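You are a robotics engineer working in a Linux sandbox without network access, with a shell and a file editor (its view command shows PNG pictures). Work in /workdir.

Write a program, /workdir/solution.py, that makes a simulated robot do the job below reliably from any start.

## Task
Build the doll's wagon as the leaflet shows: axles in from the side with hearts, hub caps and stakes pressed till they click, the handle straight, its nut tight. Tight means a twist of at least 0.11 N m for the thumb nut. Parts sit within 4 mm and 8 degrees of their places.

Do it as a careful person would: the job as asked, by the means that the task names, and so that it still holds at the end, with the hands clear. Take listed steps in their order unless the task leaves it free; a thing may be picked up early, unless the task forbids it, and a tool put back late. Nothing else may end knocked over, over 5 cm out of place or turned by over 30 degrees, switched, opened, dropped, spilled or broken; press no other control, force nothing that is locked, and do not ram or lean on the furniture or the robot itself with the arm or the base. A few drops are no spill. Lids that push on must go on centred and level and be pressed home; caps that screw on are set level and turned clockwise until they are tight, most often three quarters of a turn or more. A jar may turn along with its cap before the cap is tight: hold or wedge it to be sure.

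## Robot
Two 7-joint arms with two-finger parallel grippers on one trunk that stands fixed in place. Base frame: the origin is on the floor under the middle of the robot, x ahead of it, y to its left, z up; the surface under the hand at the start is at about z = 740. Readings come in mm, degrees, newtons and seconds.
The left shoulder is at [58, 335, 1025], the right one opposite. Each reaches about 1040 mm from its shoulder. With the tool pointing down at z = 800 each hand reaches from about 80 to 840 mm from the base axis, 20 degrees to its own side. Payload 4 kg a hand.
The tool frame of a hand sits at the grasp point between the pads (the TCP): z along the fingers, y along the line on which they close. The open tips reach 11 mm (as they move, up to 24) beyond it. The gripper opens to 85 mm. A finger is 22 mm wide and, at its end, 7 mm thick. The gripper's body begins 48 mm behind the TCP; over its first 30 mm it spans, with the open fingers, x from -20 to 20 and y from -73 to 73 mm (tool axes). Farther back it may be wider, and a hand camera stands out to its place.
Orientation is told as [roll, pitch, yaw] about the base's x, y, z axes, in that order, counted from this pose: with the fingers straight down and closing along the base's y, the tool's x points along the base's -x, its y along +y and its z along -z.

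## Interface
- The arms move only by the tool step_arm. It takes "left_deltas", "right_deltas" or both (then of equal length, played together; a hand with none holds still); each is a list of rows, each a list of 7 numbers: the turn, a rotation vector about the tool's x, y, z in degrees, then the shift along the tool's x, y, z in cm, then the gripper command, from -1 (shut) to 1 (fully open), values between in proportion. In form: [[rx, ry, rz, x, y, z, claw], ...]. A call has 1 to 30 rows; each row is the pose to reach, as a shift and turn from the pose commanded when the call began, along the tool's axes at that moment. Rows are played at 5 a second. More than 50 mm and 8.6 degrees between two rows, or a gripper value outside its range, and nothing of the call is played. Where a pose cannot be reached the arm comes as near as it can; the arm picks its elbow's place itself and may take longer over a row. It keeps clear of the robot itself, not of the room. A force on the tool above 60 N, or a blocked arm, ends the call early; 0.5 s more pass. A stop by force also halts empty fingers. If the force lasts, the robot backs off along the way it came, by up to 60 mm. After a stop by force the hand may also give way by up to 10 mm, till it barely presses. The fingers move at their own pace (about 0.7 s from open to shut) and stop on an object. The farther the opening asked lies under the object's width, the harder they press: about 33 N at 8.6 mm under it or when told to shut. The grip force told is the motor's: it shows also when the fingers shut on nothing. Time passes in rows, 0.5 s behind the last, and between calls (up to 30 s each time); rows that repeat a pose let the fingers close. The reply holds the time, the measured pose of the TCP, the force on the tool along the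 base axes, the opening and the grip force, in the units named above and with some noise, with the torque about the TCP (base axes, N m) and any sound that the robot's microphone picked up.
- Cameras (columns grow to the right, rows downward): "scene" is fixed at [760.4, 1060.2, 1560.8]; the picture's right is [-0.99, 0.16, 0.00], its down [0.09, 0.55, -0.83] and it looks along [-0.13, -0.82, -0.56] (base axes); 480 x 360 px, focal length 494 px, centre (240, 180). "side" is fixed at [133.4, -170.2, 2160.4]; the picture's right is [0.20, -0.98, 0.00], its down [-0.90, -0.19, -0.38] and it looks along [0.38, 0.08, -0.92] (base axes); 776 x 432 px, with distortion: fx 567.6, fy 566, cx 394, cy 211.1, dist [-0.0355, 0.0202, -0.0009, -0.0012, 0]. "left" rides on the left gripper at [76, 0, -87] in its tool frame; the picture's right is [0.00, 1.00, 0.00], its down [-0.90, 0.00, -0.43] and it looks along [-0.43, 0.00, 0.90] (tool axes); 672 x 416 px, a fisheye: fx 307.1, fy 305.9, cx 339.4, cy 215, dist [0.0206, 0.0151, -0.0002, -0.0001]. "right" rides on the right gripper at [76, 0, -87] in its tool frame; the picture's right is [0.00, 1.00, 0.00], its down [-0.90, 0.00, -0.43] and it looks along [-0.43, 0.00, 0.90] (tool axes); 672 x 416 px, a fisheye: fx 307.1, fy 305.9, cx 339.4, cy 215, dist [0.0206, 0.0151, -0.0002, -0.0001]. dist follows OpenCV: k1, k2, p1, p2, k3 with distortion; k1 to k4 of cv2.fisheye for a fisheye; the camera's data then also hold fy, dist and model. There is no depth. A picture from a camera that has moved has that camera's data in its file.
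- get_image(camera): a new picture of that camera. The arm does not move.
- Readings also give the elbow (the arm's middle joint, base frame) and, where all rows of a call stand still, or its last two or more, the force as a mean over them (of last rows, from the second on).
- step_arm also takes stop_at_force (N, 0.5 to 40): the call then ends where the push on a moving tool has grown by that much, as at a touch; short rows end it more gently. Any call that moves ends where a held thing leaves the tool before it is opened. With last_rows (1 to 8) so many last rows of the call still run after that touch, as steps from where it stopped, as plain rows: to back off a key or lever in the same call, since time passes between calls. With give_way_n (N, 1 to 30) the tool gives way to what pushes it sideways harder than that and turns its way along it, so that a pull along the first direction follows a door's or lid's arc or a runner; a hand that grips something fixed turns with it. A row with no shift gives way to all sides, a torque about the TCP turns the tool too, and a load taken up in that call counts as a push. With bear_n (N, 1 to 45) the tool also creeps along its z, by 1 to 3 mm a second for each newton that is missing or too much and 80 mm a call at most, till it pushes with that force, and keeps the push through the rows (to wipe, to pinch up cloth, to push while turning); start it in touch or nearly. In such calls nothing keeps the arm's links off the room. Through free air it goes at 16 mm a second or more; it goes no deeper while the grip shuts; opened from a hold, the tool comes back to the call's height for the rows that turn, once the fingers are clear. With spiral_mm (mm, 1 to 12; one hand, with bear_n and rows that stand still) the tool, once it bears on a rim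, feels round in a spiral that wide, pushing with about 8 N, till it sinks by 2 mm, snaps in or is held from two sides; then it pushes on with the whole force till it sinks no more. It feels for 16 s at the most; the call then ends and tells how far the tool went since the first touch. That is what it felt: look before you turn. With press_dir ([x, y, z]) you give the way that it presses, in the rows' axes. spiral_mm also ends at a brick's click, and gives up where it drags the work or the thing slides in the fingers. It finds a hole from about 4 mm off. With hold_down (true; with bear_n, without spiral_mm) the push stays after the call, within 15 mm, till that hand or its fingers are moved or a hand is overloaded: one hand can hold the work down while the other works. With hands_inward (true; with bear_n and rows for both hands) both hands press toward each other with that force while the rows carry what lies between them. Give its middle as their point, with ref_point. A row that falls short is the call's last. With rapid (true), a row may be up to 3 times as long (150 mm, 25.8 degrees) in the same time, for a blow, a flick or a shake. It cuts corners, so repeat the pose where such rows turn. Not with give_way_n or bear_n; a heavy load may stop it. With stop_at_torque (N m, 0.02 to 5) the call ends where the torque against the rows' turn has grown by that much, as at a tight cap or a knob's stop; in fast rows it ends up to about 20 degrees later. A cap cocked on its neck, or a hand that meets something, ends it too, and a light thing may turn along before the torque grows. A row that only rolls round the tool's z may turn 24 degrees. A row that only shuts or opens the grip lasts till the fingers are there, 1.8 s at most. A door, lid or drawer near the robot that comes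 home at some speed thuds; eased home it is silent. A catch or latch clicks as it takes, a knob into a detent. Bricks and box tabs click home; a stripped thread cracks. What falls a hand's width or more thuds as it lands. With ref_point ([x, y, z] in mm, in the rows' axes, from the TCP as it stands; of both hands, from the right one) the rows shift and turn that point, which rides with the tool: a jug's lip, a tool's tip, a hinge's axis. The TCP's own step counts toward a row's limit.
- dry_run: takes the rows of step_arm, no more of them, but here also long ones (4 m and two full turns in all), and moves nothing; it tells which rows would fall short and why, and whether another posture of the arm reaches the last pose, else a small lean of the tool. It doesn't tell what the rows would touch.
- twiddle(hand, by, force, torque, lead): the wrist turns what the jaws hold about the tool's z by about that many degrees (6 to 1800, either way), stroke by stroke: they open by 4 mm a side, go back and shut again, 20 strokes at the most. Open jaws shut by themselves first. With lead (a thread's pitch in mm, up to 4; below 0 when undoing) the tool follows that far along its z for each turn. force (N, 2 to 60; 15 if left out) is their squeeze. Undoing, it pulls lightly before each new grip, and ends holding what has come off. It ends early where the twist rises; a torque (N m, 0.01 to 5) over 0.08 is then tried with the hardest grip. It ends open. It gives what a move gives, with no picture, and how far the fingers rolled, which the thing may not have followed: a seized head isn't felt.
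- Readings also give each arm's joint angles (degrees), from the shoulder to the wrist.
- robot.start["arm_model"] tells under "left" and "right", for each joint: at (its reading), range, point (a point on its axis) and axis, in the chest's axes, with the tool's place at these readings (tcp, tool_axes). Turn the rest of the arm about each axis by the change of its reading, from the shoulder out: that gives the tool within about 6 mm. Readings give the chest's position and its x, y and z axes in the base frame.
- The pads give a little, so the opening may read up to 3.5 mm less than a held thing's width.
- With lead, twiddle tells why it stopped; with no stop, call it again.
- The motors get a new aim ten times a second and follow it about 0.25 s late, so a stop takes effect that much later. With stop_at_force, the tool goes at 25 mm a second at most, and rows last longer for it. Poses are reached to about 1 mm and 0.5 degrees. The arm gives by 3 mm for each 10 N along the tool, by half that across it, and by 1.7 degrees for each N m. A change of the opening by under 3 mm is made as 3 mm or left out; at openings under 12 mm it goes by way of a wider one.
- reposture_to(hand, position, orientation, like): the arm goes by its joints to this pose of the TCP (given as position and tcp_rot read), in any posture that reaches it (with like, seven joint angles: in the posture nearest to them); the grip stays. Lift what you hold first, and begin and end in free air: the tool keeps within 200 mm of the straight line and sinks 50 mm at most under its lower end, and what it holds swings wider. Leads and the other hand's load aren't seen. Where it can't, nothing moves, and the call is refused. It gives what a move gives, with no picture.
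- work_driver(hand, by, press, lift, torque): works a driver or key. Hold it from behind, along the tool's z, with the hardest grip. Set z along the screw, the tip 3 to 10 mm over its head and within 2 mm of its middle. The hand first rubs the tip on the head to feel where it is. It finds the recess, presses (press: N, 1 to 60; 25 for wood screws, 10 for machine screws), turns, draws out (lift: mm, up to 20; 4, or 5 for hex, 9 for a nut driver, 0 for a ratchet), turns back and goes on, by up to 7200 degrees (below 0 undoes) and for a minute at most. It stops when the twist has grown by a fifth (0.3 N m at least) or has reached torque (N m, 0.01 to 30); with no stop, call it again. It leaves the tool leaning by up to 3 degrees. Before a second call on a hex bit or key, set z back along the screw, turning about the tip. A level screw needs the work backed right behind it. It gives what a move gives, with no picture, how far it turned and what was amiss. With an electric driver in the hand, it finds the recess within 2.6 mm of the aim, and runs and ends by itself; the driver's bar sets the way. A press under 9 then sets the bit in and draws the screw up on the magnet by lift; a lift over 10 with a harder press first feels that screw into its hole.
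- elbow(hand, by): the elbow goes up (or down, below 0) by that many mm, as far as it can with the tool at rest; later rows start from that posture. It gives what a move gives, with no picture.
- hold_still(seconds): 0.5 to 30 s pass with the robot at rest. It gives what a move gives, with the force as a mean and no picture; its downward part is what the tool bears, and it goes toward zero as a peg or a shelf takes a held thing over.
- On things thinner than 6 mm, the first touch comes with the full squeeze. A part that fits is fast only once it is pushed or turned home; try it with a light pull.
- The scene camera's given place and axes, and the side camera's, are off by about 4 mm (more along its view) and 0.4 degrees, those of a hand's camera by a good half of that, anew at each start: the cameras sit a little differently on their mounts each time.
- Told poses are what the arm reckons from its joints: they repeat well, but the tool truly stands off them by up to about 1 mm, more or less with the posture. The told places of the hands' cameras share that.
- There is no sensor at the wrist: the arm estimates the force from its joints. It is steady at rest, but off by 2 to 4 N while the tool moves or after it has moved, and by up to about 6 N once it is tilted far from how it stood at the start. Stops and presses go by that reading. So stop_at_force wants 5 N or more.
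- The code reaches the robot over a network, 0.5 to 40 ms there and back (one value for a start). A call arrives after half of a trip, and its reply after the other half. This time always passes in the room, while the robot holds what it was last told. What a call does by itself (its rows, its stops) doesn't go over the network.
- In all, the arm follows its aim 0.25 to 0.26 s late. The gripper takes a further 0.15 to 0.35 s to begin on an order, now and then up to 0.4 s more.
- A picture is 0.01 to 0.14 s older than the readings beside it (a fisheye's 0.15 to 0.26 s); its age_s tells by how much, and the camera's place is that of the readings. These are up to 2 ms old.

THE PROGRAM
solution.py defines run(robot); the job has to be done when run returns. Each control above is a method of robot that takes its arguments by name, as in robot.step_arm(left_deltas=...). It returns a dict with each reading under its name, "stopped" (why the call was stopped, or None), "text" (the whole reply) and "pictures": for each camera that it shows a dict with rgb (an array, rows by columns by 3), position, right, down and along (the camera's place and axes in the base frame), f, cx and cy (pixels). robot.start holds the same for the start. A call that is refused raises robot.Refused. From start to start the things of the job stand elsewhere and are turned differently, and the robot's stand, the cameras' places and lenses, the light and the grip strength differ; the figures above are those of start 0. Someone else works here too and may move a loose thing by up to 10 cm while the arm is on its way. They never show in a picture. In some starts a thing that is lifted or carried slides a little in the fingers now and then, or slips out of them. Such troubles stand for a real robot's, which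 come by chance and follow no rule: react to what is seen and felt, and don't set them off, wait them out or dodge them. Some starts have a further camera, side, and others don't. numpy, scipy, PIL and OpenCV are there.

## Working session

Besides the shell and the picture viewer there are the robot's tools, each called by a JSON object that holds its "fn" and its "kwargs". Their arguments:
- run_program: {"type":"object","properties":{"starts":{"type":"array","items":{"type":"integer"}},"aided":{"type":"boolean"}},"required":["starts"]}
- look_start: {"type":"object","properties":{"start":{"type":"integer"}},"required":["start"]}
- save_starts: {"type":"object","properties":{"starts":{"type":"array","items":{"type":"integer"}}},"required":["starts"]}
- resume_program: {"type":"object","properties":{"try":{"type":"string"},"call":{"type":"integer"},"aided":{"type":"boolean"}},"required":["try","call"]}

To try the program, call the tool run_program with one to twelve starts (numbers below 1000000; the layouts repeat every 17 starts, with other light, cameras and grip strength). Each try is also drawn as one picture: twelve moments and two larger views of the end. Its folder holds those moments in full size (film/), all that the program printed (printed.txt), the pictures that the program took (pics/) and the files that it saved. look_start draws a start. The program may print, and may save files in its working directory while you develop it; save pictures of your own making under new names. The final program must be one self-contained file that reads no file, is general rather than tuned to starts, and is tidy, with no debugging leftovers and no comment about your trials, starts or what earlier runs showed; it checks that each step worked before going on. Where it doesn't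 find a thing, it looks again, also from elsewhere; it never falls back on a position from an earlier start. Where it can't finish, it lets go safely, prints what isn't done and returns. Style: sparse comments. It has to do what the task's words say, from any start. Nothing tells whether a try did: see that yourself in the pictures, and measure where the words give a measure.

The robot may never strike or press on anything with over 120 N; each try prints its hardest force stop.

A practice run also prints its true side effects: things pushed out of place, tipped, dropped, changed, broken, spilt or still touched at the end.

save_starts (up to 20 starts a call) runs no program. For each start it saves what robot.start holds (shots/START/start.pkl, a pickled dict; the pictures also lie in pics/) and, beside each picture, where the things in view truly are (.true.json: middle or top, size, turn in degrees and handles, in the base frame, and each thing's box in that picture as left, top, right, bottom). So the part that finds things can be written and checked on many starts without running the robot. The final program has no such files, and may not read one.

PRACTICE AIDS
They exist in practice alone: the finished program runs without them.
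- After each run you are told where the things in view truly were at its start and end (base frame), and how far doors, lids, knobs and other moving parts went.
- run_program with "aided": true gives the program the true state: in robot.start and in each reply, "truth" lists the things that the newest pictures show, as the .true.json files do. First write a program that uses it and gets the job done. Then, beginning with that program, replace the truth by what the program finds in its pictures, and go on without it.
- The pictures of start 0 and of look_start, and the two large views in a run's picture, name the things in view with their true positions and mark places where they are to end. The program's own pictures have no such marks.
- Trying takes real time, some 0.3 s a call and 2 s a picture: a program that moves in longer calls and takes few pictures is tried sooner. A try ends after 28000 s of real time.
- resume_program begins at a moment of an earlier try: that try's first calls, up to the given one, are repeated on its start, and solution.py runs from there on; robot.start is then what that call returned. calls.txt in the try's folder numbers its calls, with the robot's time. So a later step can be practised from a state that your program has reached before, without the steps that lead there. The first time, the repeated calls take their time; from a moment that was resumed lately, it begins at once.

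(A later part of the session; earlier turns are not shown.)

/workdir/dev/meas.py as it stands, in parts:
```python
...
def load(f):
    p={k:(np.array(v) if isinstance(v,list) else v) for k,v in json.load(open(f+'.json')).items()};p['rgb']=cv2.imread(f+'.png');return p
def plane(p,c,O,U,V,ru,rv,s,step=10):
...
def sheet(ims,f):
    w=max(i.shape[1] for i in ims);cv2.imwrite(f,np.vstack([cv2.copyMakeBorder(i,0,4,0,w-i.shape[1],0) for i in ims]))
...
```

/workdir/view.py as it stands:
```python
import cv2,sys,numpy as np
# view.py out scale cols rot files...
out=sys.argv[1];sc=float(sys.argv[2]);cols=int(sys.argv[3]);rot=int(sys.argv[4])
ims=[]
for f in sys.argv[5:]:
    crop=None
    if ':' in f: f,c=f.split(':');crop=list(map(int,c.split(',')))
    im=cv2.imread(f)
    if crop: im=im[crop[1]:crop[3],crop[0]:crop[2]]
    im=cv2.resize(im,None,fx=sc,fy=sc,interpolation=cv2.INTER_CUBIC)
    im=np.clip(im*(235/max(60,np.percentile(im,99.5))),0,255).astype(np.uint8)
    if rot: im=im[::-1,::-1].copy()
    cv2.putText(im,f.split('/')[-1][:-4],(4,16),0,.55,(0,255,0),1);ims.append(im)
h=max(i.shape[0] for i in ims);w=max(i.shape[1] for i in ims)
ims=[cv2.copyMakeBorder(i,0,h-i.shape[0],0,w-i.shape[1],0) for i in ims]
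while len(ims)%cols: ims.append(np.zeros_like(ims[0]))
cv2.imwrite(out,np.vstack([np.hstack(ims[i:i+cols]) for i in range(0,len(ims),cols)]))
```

View /workdir/start0/pics/000_side.png

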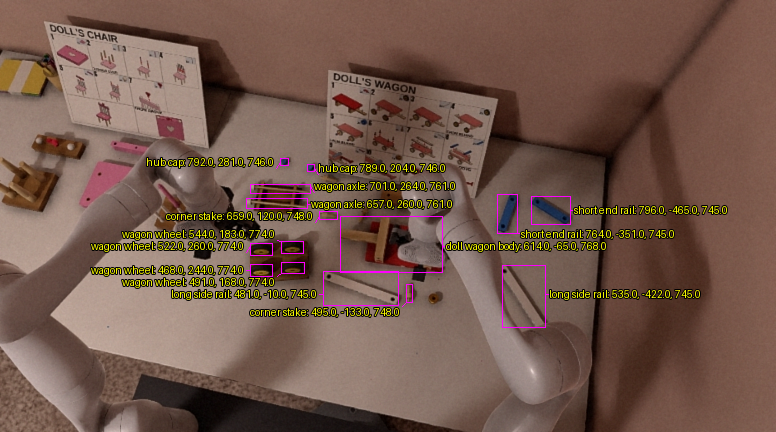

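```bash
cd /workdir; python3 - <<'E'
import pickle,numpy as np
L=pickle.load(open('runs/004_start0/log.pkl','rb'))
for i,l in enumerate(L): print(i,l['hand'],l['tag'],l['o'][l['hand']+'_position'],l['o'][l['hand']+'_tcp_rot'])
E
cd runs/004_start0/pics; python3 /workdir/view.py /workdir/v/a.png 1 3 1 149_right.png 152_right.png 156_right.png 159_right.png 162_right.png 167_right.png 170_right.png 173_right.png 177_right.png 180_right.png 183_right.png; cat /workdir/shots/0/pics/000_side.true.json | head -c 2500; ls /workdir/runs/002_start0/pics | grep png
```

```text
0 right stake [512.8, -171.5, 828.7] [0.0, 19.7, -30.2]
1 right stake [492.3, -172.2, 826.5] [-0.4, 20.1, -76.7]
2 right stake [475.5, -100.1, 840.7] [-0.4, -19.8, -76.6]
3 right stake [478.5, -152.2, 829.2] [-0.2, 9.4, -166.6]
4 right stake [438.1, -135.6, 840.2] [-0.1, -19.4, -16.5]
5 right handle [668.2, -248.0, 835.5] [0.0, 20.4, -16.6]
6 right handle [651.9, -263.7, 835.2] [-0.4, 20.0, -76.6]
7 right handle [637.2, -201.0, 828.9] [-0.4, -19.6, -76.5]
8 right short [769.5, -263.1, 835.6] [-1.5, 1.8, -25.4]
9 right short [772.0, -278.2, 835.7] [2.0, 12.1, -84.6]
10 right short [767.9, -223.0, 823.9] [2.4, -22.8, -86.1]
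11 left wheel [508.5, 207.5, 894.8] [0.1, 20.0, 20.3]
12 left wheel [431.3, 179.2, 879.6] [0.1, -20.0, 20.3]
13 left wheel [490.3, 199.1, 896.6] [0.0, 10.1, 90.2]
14 left wheel [400.9, 167.8, 851.6] [0.0, -40.1, 20.3]
15 left axle [690.3, 254.6, 873.3] [0.4, 15.1, 20.0]
16 left axle [627.8, 232.0, 859.0] [0.2, -20.0, 20.0]
17 left axle [680.3, 261.7, 873.8] [0.0, 14.9, 90.2]
18 left axle [679.7, 204.7, 863.4] [0.1, -15.0, 90.0]
19 left cap [735.8, 221.6, 832.8] [0.4, -24.9, 19.8]
20 left cap [767.4, 233.2, 846.4] [0.1, -5.3, 20.1]
21 left cap [782.0, 242.6, 847.9] [-2.0, 6.9, 74.5]
22 left cap [770.9, 200.5, 837.4] [-1.9, -18.2, 75.4]
{"time_s": 0.0, "things": [{"name": "doll wagon body", "centre": [614.0, -65.0, 768.0], "size": [272.0, 110.0, 56.0], "yaw": 93.0, "tilt": 180, "foot_top_z": [740.0, 796.0], "box": [340, 216, 442, 272]}, {"name": "wagon axle", "centre": [657.0, 260.0, 761.0], "size": [18.0, 18.0, 163.0], "yaw": -174.0, "tilt": 90, "foot_top_z": [750.0, 772.0], "box": [246, 198, 307, 208]}, {"name": "wagon wheel", "centre": [468.0, 244.0, 774.0], "size": [56.0, 56.0, 14.0], "yaw": -74.0, "tilt": 90, "foot_top_z": [744.0, 803.0], "box": [250, 264, 272, 276]}, {"name": "wagon wheel", "centre": [491.0, 168.0, 774.0], "size": [56.0, 56.0, 14.0], "yaw": -74.0, "tilt": 90, "foot_top_z": [744.0, 803.0], "box": [281, 262, 304, 273]}, {"name": "wagon axle", "centre": [701.0, 264.0, 761.0], "size": [18.0, 18.0, 163.0], "yaw": -174.0, "tilt": 90, "foot_top_z": [750.0, 772.0], "box": [250, 184, 310, 193]}, {"name": "wagon wheel", "centre": [522.0, 260.0, 774.0], "size": [56.0, 56.0, 14.0], "yaw": -74.0, "tilt": 90, "foot_top_z": [744.0, 803.0], "box": [250, 243, 272, 255]}, {"name": "wagon wheel", "centre": [544.0, 183.0, 774.0], "size": [56.0, 56.0, 14.0], "yaw": -74.0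, "tilt": 90, "foot_top_z": [744.0, 803.0], "box": [281, 241, 303, 253]}, {"name": "long side rail", "centre": [481.0, -10.0, 745.0], "size": [200.0, 22.0, 10.0], "yaw": 82.0, "tilt": 0, "foot_top_z": [740.0, 750.0], "box": [323, 271, 398, 305]}, {"name": "short end rail", "centre": [764.0, -351.0, 745.0], "size": [110.0, 22.0, 10.0], "yaw": 170.0, "tilt": 0, "foot_top_z": [740.0, 750.0], "box": [497, 194, 517, 233]}, {"name": "long side rail", "centre": [535.0, -422.0, 745.0], "size": [200.0, 22.0, 10.0], "yaw": 41.0, "tilt": 0, "foot_top_z": [740.0, 750.0], "box": [502, 265, 545, 327]}, {"name": "short end rail", "centre": [796.0, -465.0, 745.0], "size": [110.0, 22.0, 10.0], "yaw": 66.0, "tilt": 0, "foot_top_z": [740.0, 750.0], "box": [531, 196, 570, 224]}, {"name": "wagon handle", "centre": [627.0, -285.0, 744.0], "size": [112.0, 48.0, 9.0], "yaw": -21.0, "tilt": 0, "foot_top_z": [740.0, 749.0]}, {"name": "hub cap", "centre": [792.0, 281.0, 746.0], "size": [18.0, 18.0, 13.0], "yaw": -40.0, "tilt": 0, "foot_top_z": [740.0, 753.0], "box": [280, 158, 288, 165]}, {"name": "hub cap", "centre": [789.0, 204.0, 746.0], "size": [18.0, 18.0, 13.0], "yaw": 96.0, "tilt": 0, "foot_top_z": [740.0, 753.0], "box": [307, 164, 314, 171]}, {"name": "corner stake", "centre": [659.0, 120.0, 748.0], "size": [17.0, 17.0, 48.0], "yaw": -23.0000_left.png
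000_right.png
000_scene.png
000_side.png
003_right.png
006_right.png
008_right.png
010_right.png
012_right.png
015_right.png
017_right.png
019_right.png
021_right.png
024_left.png
026_left.png
027_side.png
```

View /workdir/v/a.png

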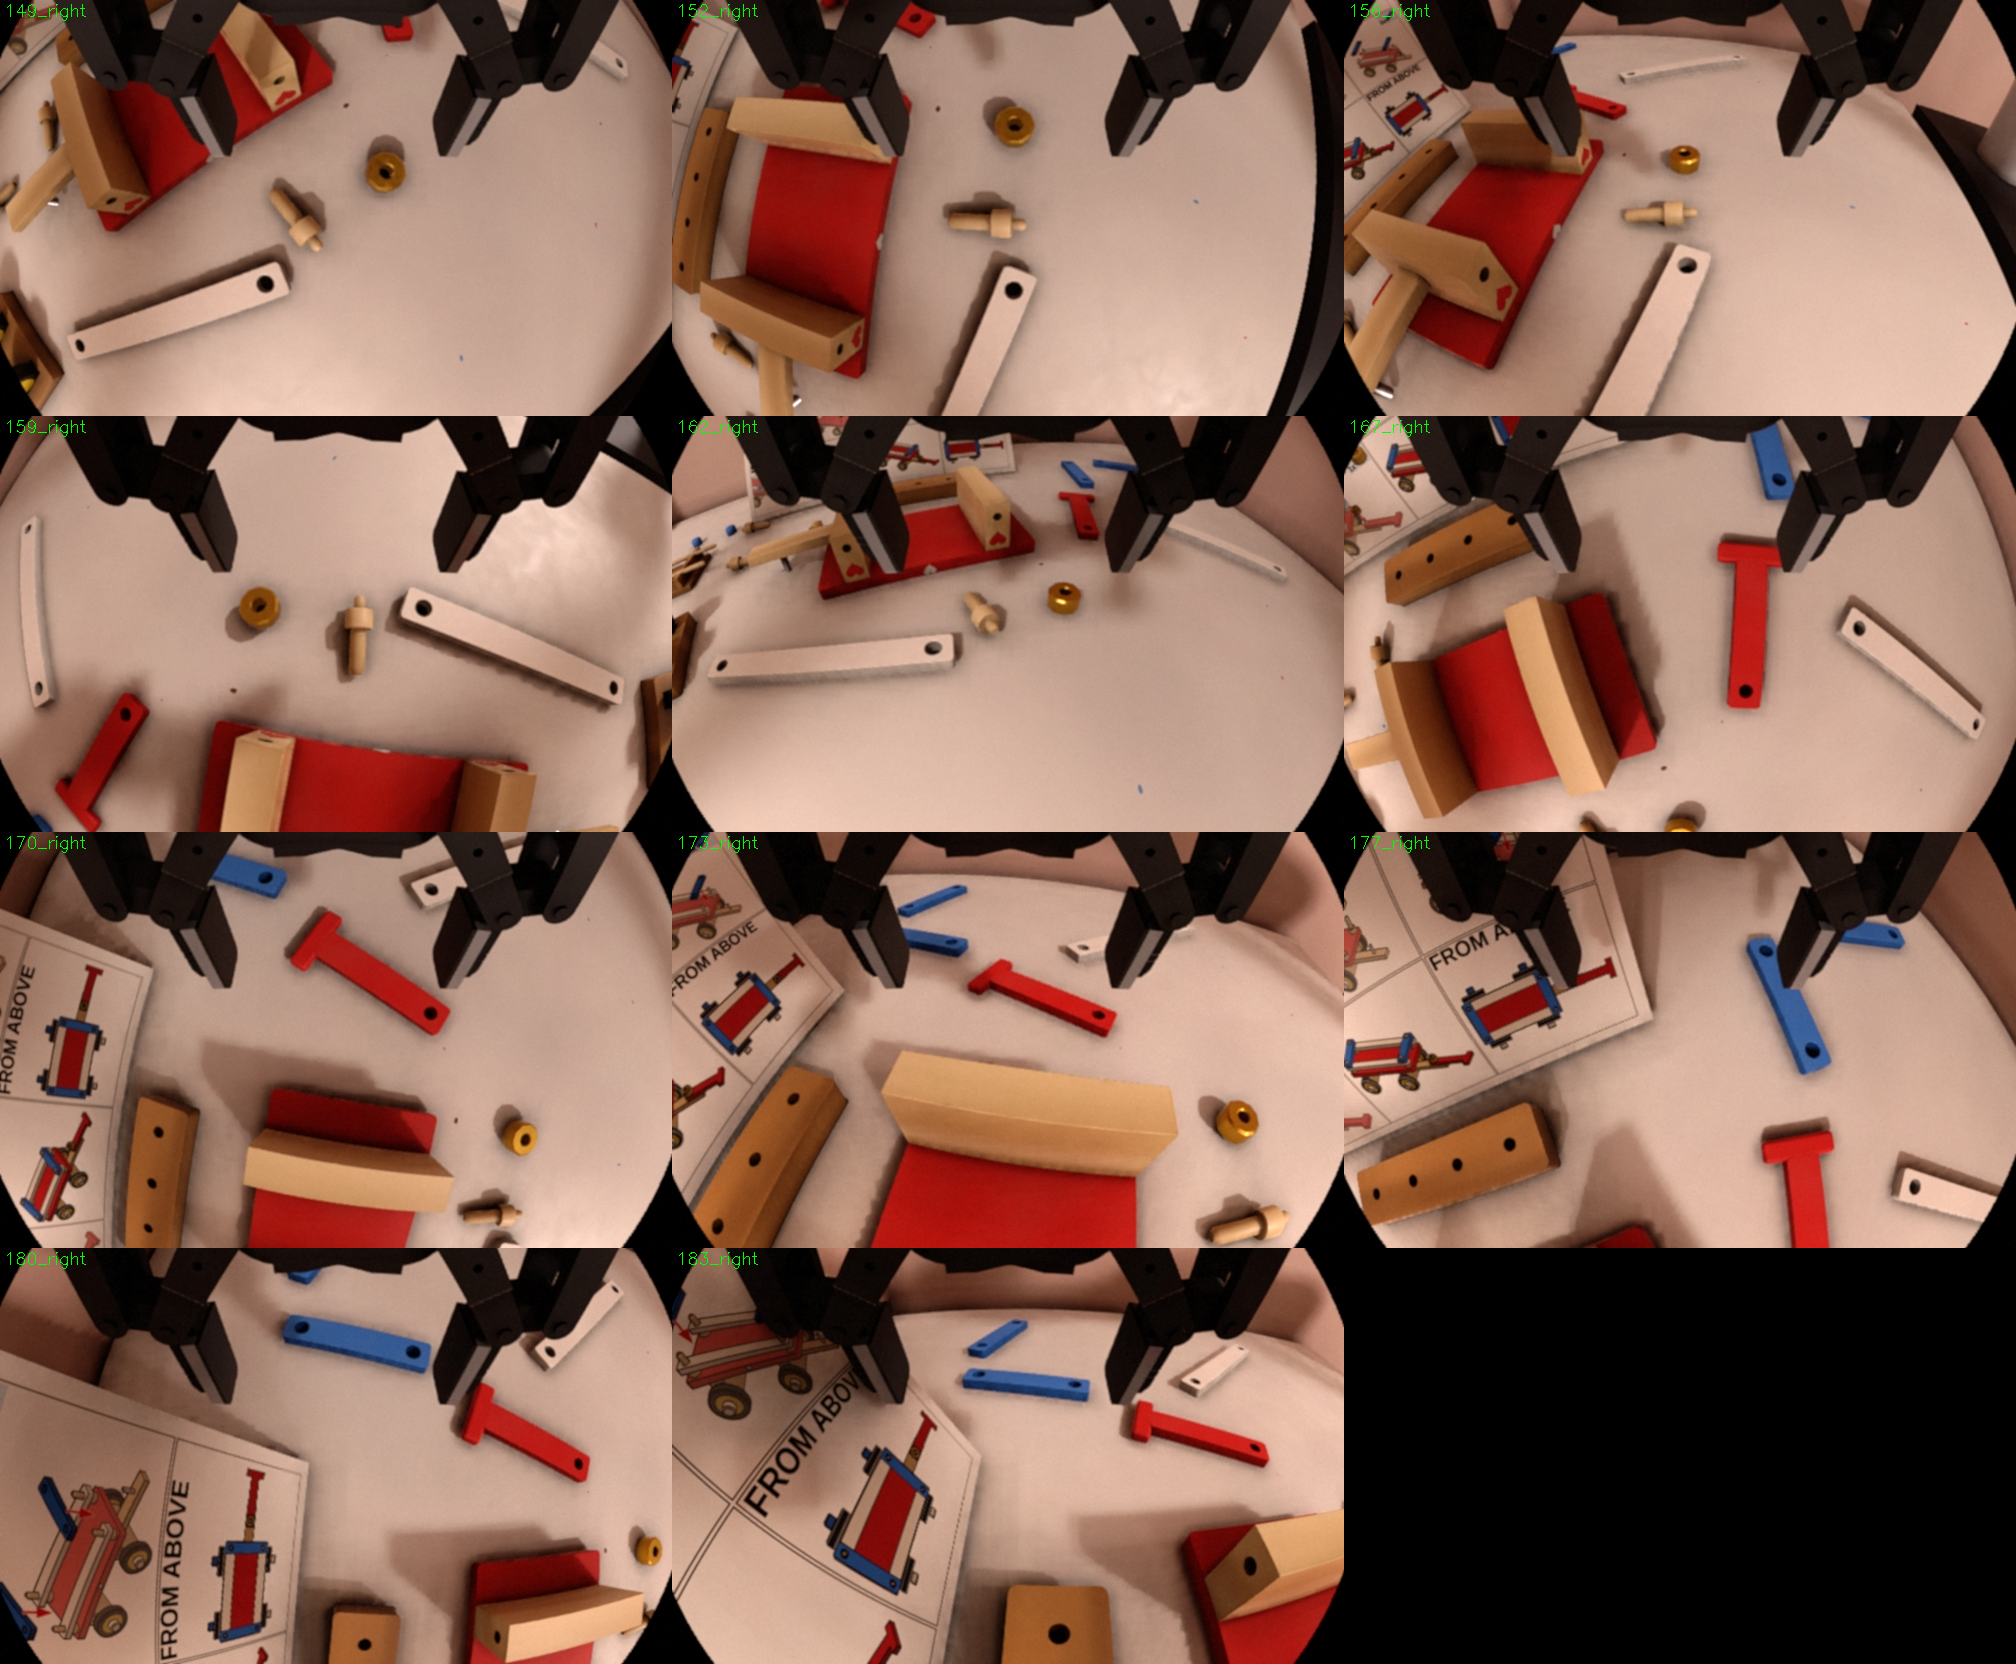

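```bash
cd /workdir/runs/004_start0/pics; python3 /workdir/view.py /workdir/v/a.png 1 3 1 188_left.png 191_left.png 194_left.png 197_left.png 202_left.png 205_left.png 208_left.png 211_left.png 215_left.png 218_left.png 221_left.png 224_left.png; cd ../../002_start0/pics;  python3 /workdir/view.py /workdir/v/b.png 1.5 2 1 003_right.png 006_right.png 008_right.png 010_right.png
```

```text
(no output)
```

View /workdir/v/a.png

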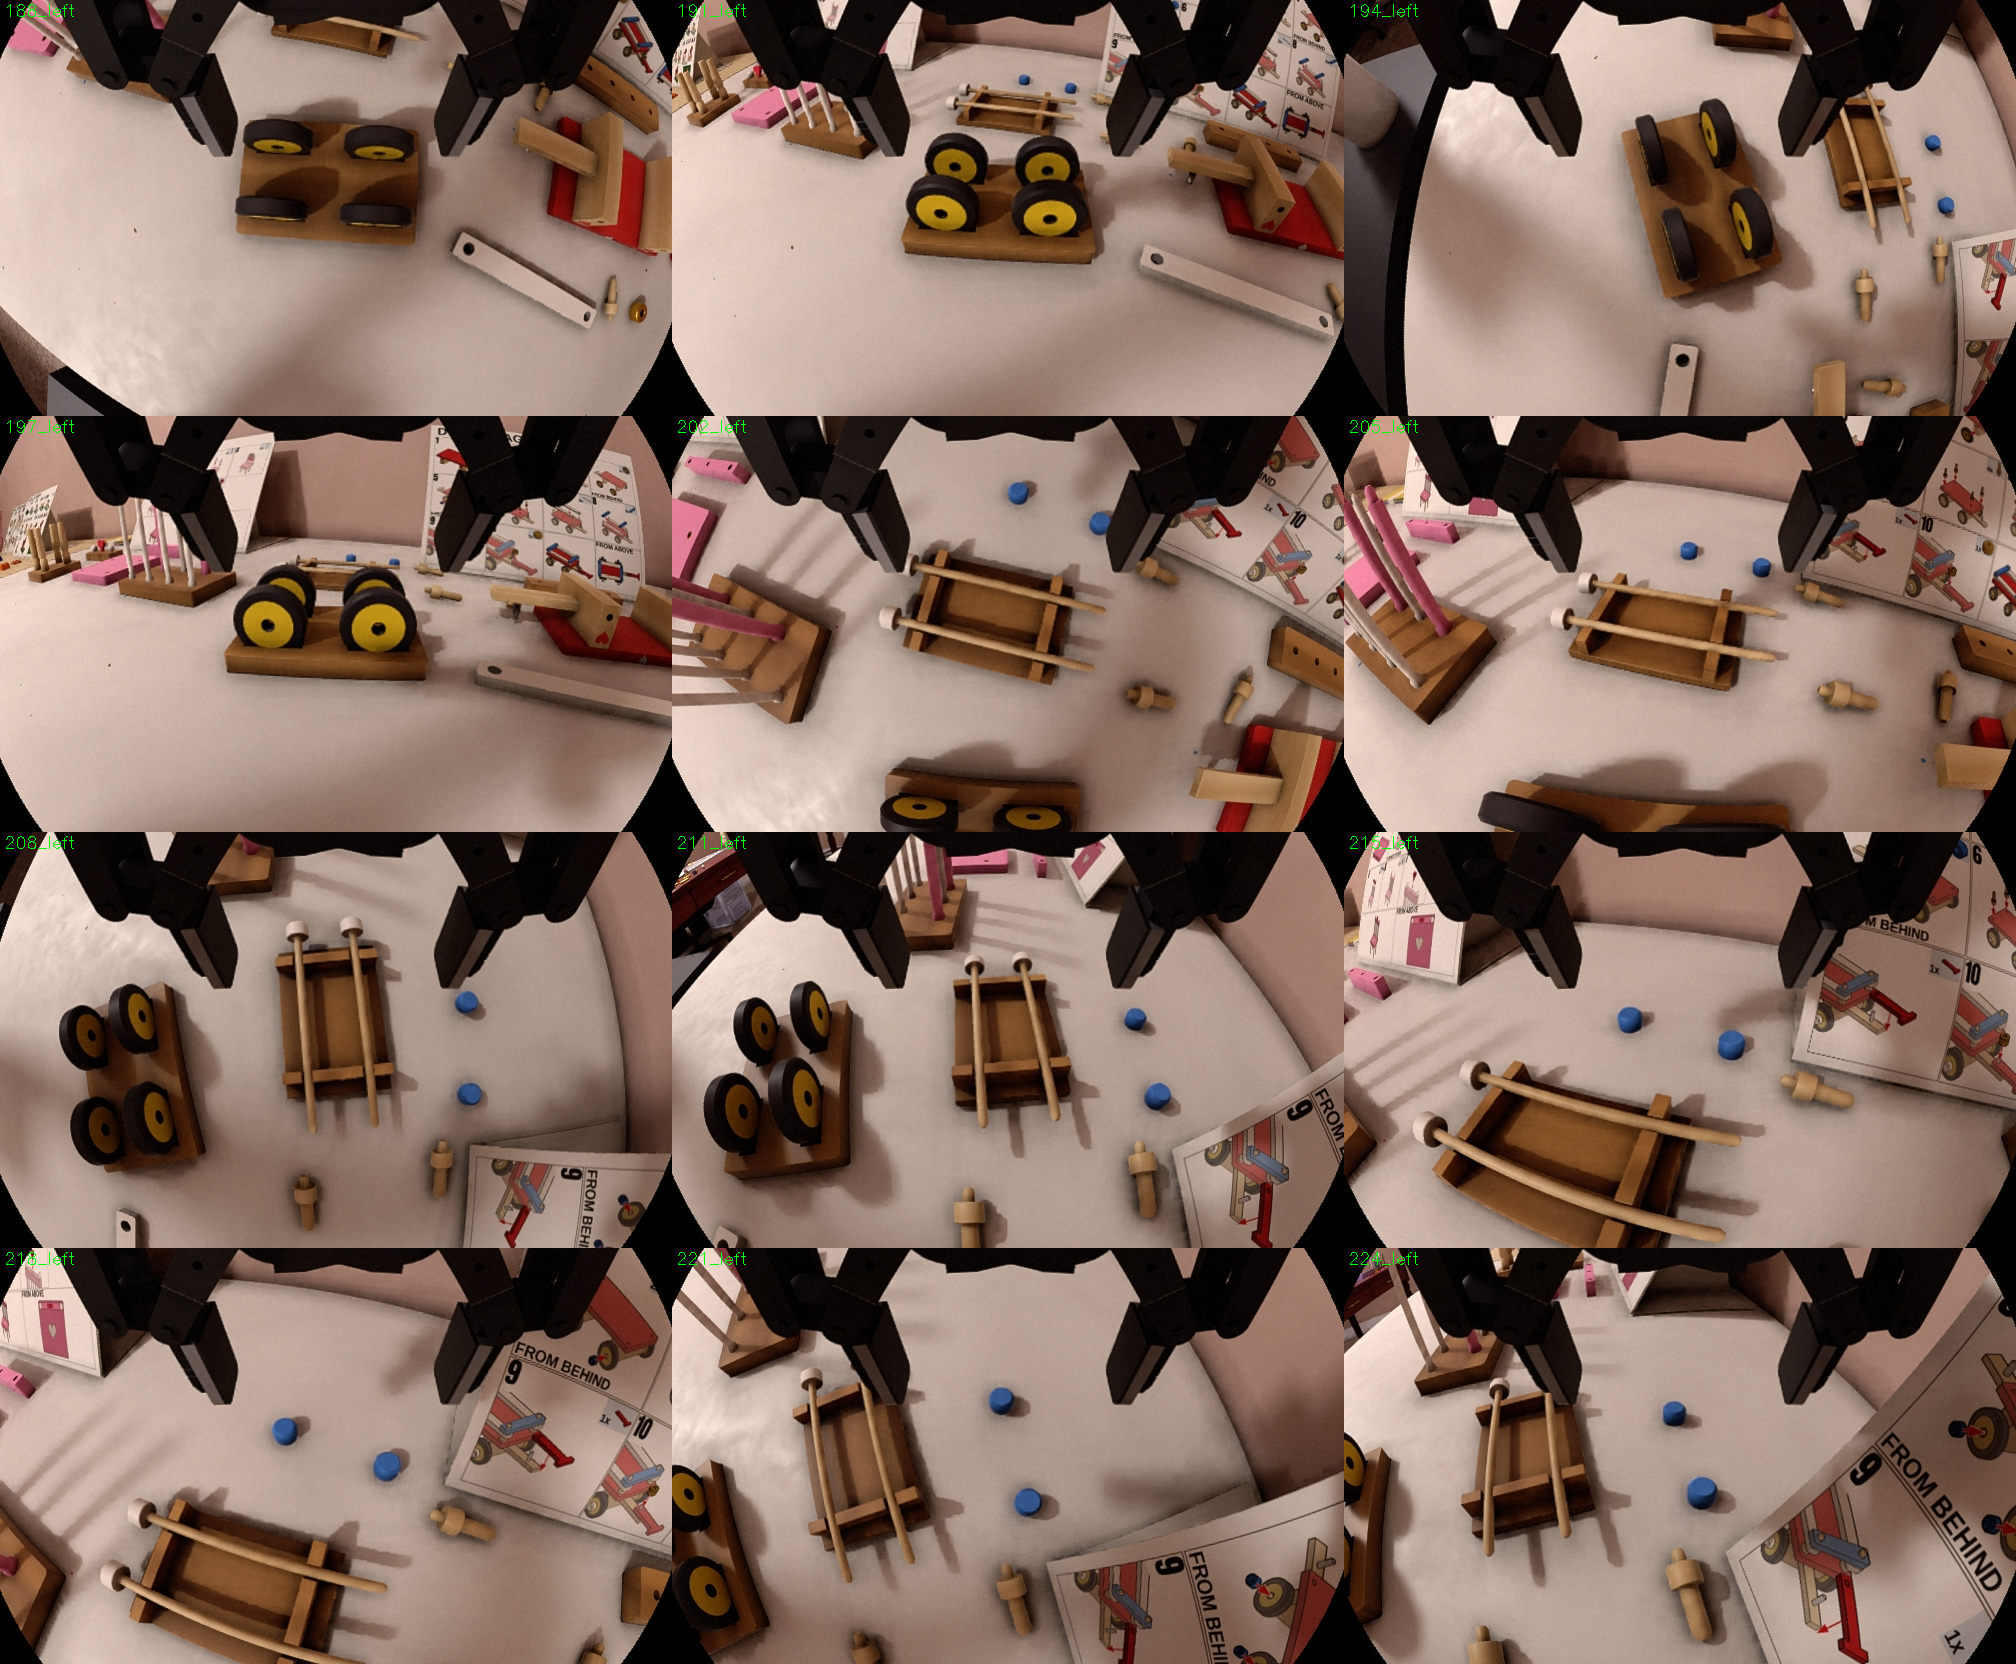

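View /workdir/v/b.png

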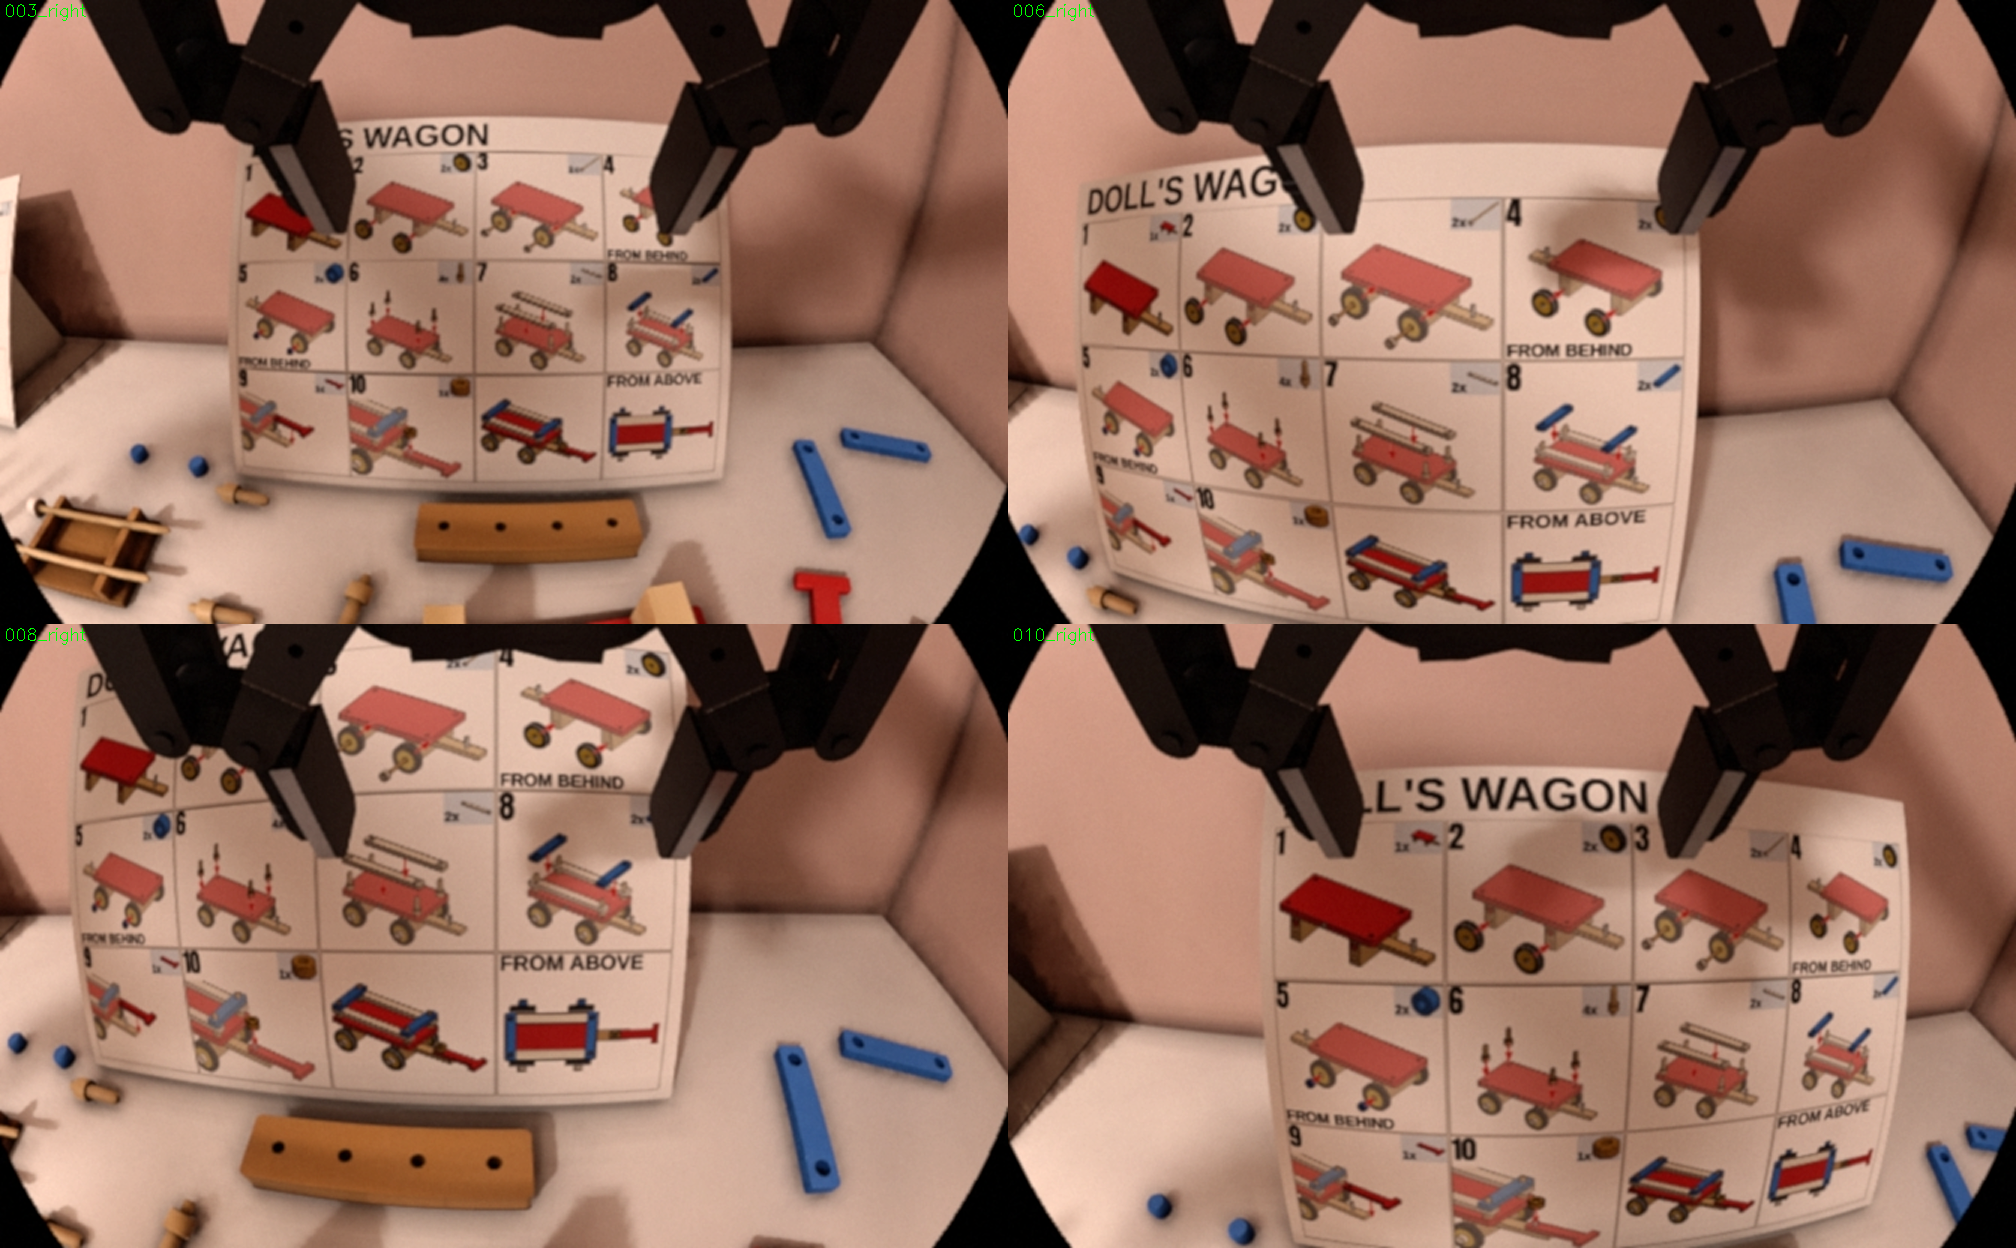

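```bash
cd /workdir; cat > dev/m2.py <<'E'
import sys; sys.path.insert(0,'/workdir/dev')
from ba import *
import meas
R0=np.diag([-1.,1,-1])
L=pickle.load(open('/workdir/runs/004_start0/log.pkl','rb'));cal2=pickle.load(open('/workdir/dev/cal2.pkl','rb'))
a=np.arcsin(.4298)
M=np.array([[0,1,0],[-np.cos(a),0,-np.sin(a)],[-np.sin(a),0,np.cos(a)]]).T
def pic(i):
    l=L[i];h=l['hand'];R=Rot.from_euler('xyz',l['o'][h+'_tcp_rot'],degrees=True).as_matrix()@R0
    p=dict(l['pic']);p['position']=np.array(l['o'][h+'_position'])+R@[76,0,-87];A=R@M
    p['right'],p['down'],p['along']=A.T;p['rgb']=p['rgb'][...,::-1].copy();return p,cal2[0,h]
def top(i,c,yaw,z,ru,rv,s,step=5):
    p,k=pic(i);a=np.radians(yaw);return meas.plane(p,k,[c[0],c[1],z],[np.cos(a),np.sin(a),0],[np.sin(a),-np.cos(a),0],ru,rv,s,step)
if __name__=='__main__':
    import json
    for t in json.load(open('/workdir/shots/0/pics/000_side.true.json'))['things'][-3:]: print(t)
    r1=np.hstack([top(1,(495,-133),0,747.5,(-32,32),(-16,16),14),top(3,(495,-133),0,747.5,(-32,32),(-16,16),14)])
    r2=top(17,(657,260),96,761,(-92,92),(-14,14),9.74)
    r3=top(15,(657,260),96,761,(-92,92),(-14,14),9.74)
    r4=top(5,(627,-285),-21,749,(-64,64),(-28,28),8)
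    meas.sheet([r1,r2,r3,r4],'/workdir/v/a.png')
E
python3 dev/m2.py; python3 - <<'E'
import pickle,numpy as np
s=pickle.load(open('/workdir/shots/0/start.pkl','rb'))
print(s.keys()); print(s['arm_model']['left']); print(s['arm_model']['right']['joints'][0] if 'joints' in s['arm_model']['right'] else '')
print({k:v for k,v in s['pictures']['left'].items() if k!='rgb'})
E
```

```text
{'name': 'hub cap', 'centre': [789.0, 204.0, 746.0], 'size': [18.0, 18.0, 13.0], 'yaw': 96.0, 'tilt': 0, 'foot_top_z': [740.0, 753.0], 'box': [307, 164, 314, 171]}
{'name': 'corner stake', 'centre': [659.0, 120.0, 748.0], 'size': [17.0, 17.0, 48.0], 'yaw': -23.0, 'tilt': 98, 'foot_top_z': [734.0, 761.0], 'box': [319, 211, 337, 219]}
{'name': 'corner stake', 'centre': [495.0, -133.0, 748.0], 'size': [17.0, 17.0, 48.0], 'yaw': -82.0, 'tilt': 98, 'foot_top_z': [734.0, 761.0], 'box': [406, 284, 412, 302]}
dict_keys(['stopped', 'text', 'time', 'left_position', 'left_tcp_rot', 'left_ft_force', 'left_ft_torque', 'left_grip_width', 'left_finger_force', 'left_joint angles', 'left_elbow', 'right_position', 'right_tcp_rot', 'right_ft_force', 'right_ft_torque', 'right_grip_width', 'right_finger_force', 'right_joint angles', 'right_elbow', 'chest position', 'chest axes', 'pictures', 'arm_model'])
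{'at': [-18.89, 21.71, -40.14, 89.43, 14.34, 74.12, 156.77], 'range': [[-175.0, 175.0], [-126.0, 126.0], [-175.0, 175.0], [2.0, 145.0], [-175.0, 175.0], [-117.0, 117.0], [-175.0, 175.0]], 'point': [[60.0, 330.0, -128.4], [58.3, 335.1, 0.0], [129.8, 366.3, 195.5], [201.4, 385.6, 392.4], [383.6, 300.8, 337.0], [477.2, 260.5, 308.0], [477.2, 260.3, 140.5]], 'axis': [[0.0, 0.0, -1.0], [-0.3237, 0.9462, 0.0], [0.3499, 0.1197, 0.9291], [0.3193, 0.9172, -0.2384], [0.8841, -0.3788, -0.2735], [0.3938, 0.9192, -0.0002], [0.0, -0.0002, -1.0]], 'slides': [False, False, False, False, False, False, False], 'tcp': [477.2, 260.3, -1.5], 'tool_axes': [[-1.0, -0.0006, 0.0], [-0.0006, 1.0, -0.0002], [0.0, -0.0002, -1.0]]}

{'position': array([ 400.7,  261.4, 1111. ]), 'right': array([-0.0016,  1.    ,  0.0022]), 'down': array([9.031e-01, 5.000e-04, 4.295e-01]), 'along': array([ 0.4295,  0.0026, -0.9031]), 'f': 307.1, 'cx': 339.4, 'cy': 215.0, 'fy': 305.9, 'dist': array([ 0.0206,  0.0151, -0.0002, -0.0001]), 'model': 'fisheye', 'age_s': 0.219}
```

View /workdir/v/a.png

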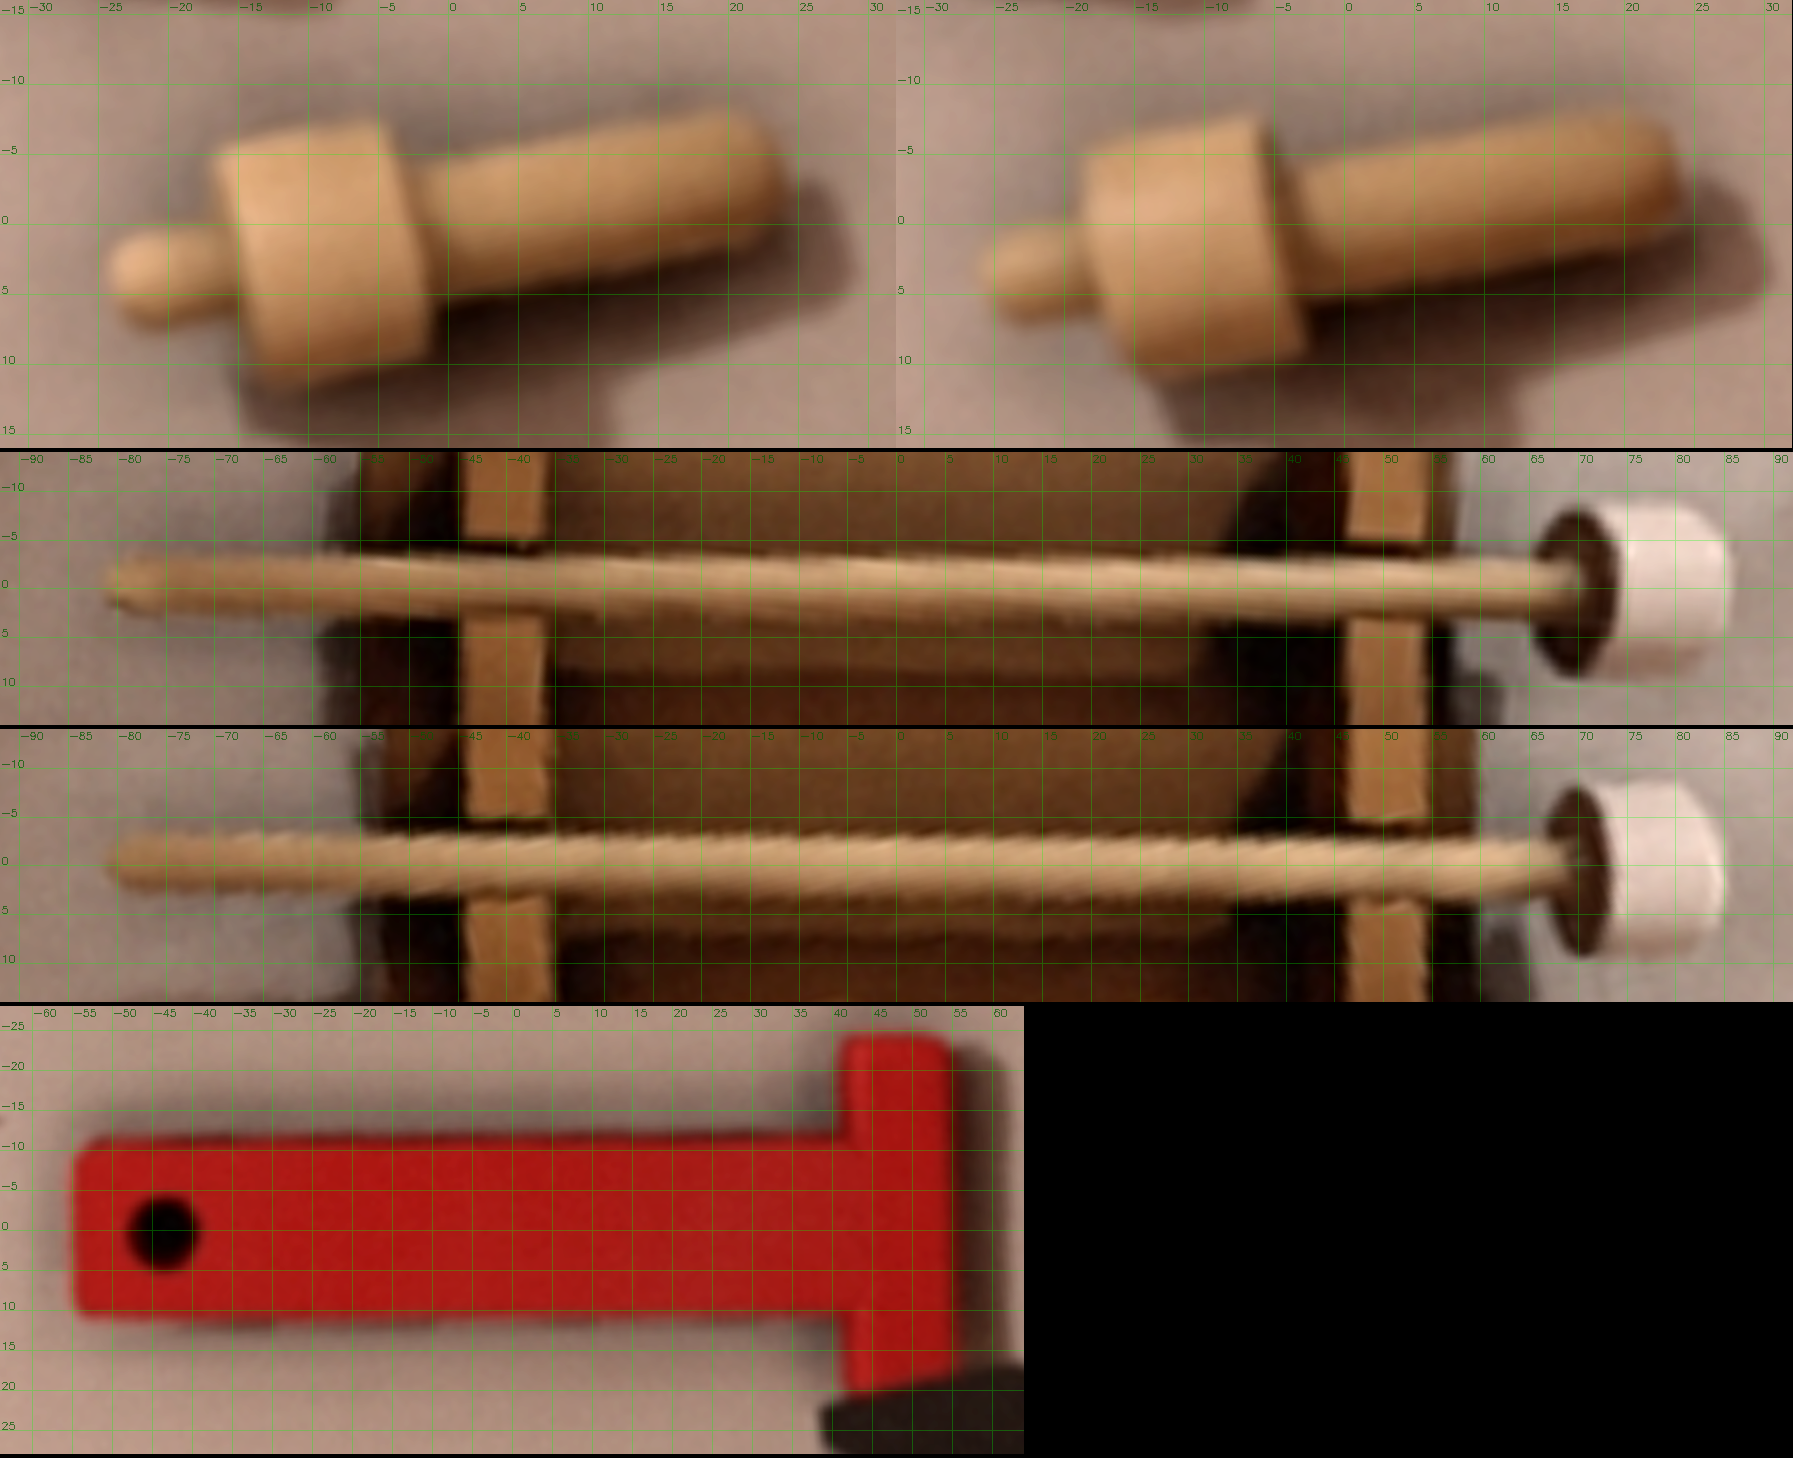

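```bash
cd /workdir; cat > dev/m3.py <<'E'
from m2 import *
def pl(i,O,U,V,ru,rv,s,step=5):
    p,k=pic(i);return meas.plane(p,k,O,U,V,ru,rv,s,step)
a=np.radians(16);n=np.array([np.cos(a),np.sin(a),0]);u=np.array([np.sin(a),-np.cos(a),0]);z=np.array([0,0,1.])
r1=np.hstack([top(9,(764,-351),170,750,(-60,60),(-16,16),7),top(1,(481,-10),82,750,(-108,-60),(-16,16),7),top(3,(497,-180),0,754,(-22,22),(-16,16),7)])
W=np.array([491,168,774.])
r2=np.hstack([pl(14,W-7*n,u,-z,(-50,50),(-35,40),7),pl(14,W,u,-z,(-50,50),(-35,40),7)])
r3=np.hstack([top(11,(506,214),16,760,(-70,70),(-90,90),3.4,10),top(17,(679,262),6,746,(-70,70),(-90,90),3.4,10),top(13,(506,214),16,774,(-70,70),(-90,90),3.4,10)])
meas.sheet([r1,r2,r3],'/workdir/v/a.png')
E
cd dev; python3 m3.py; cd ../runs/004_start0/pics; python3 /workdir/view.py /workdir/v/b.png 5 4 1 156_right.png:300,230,370,290 162_right.png:245,205,315,265 173_right.png:80,100,150,160 215_left.png:250,170,320,230
```

```text
(no output)
```

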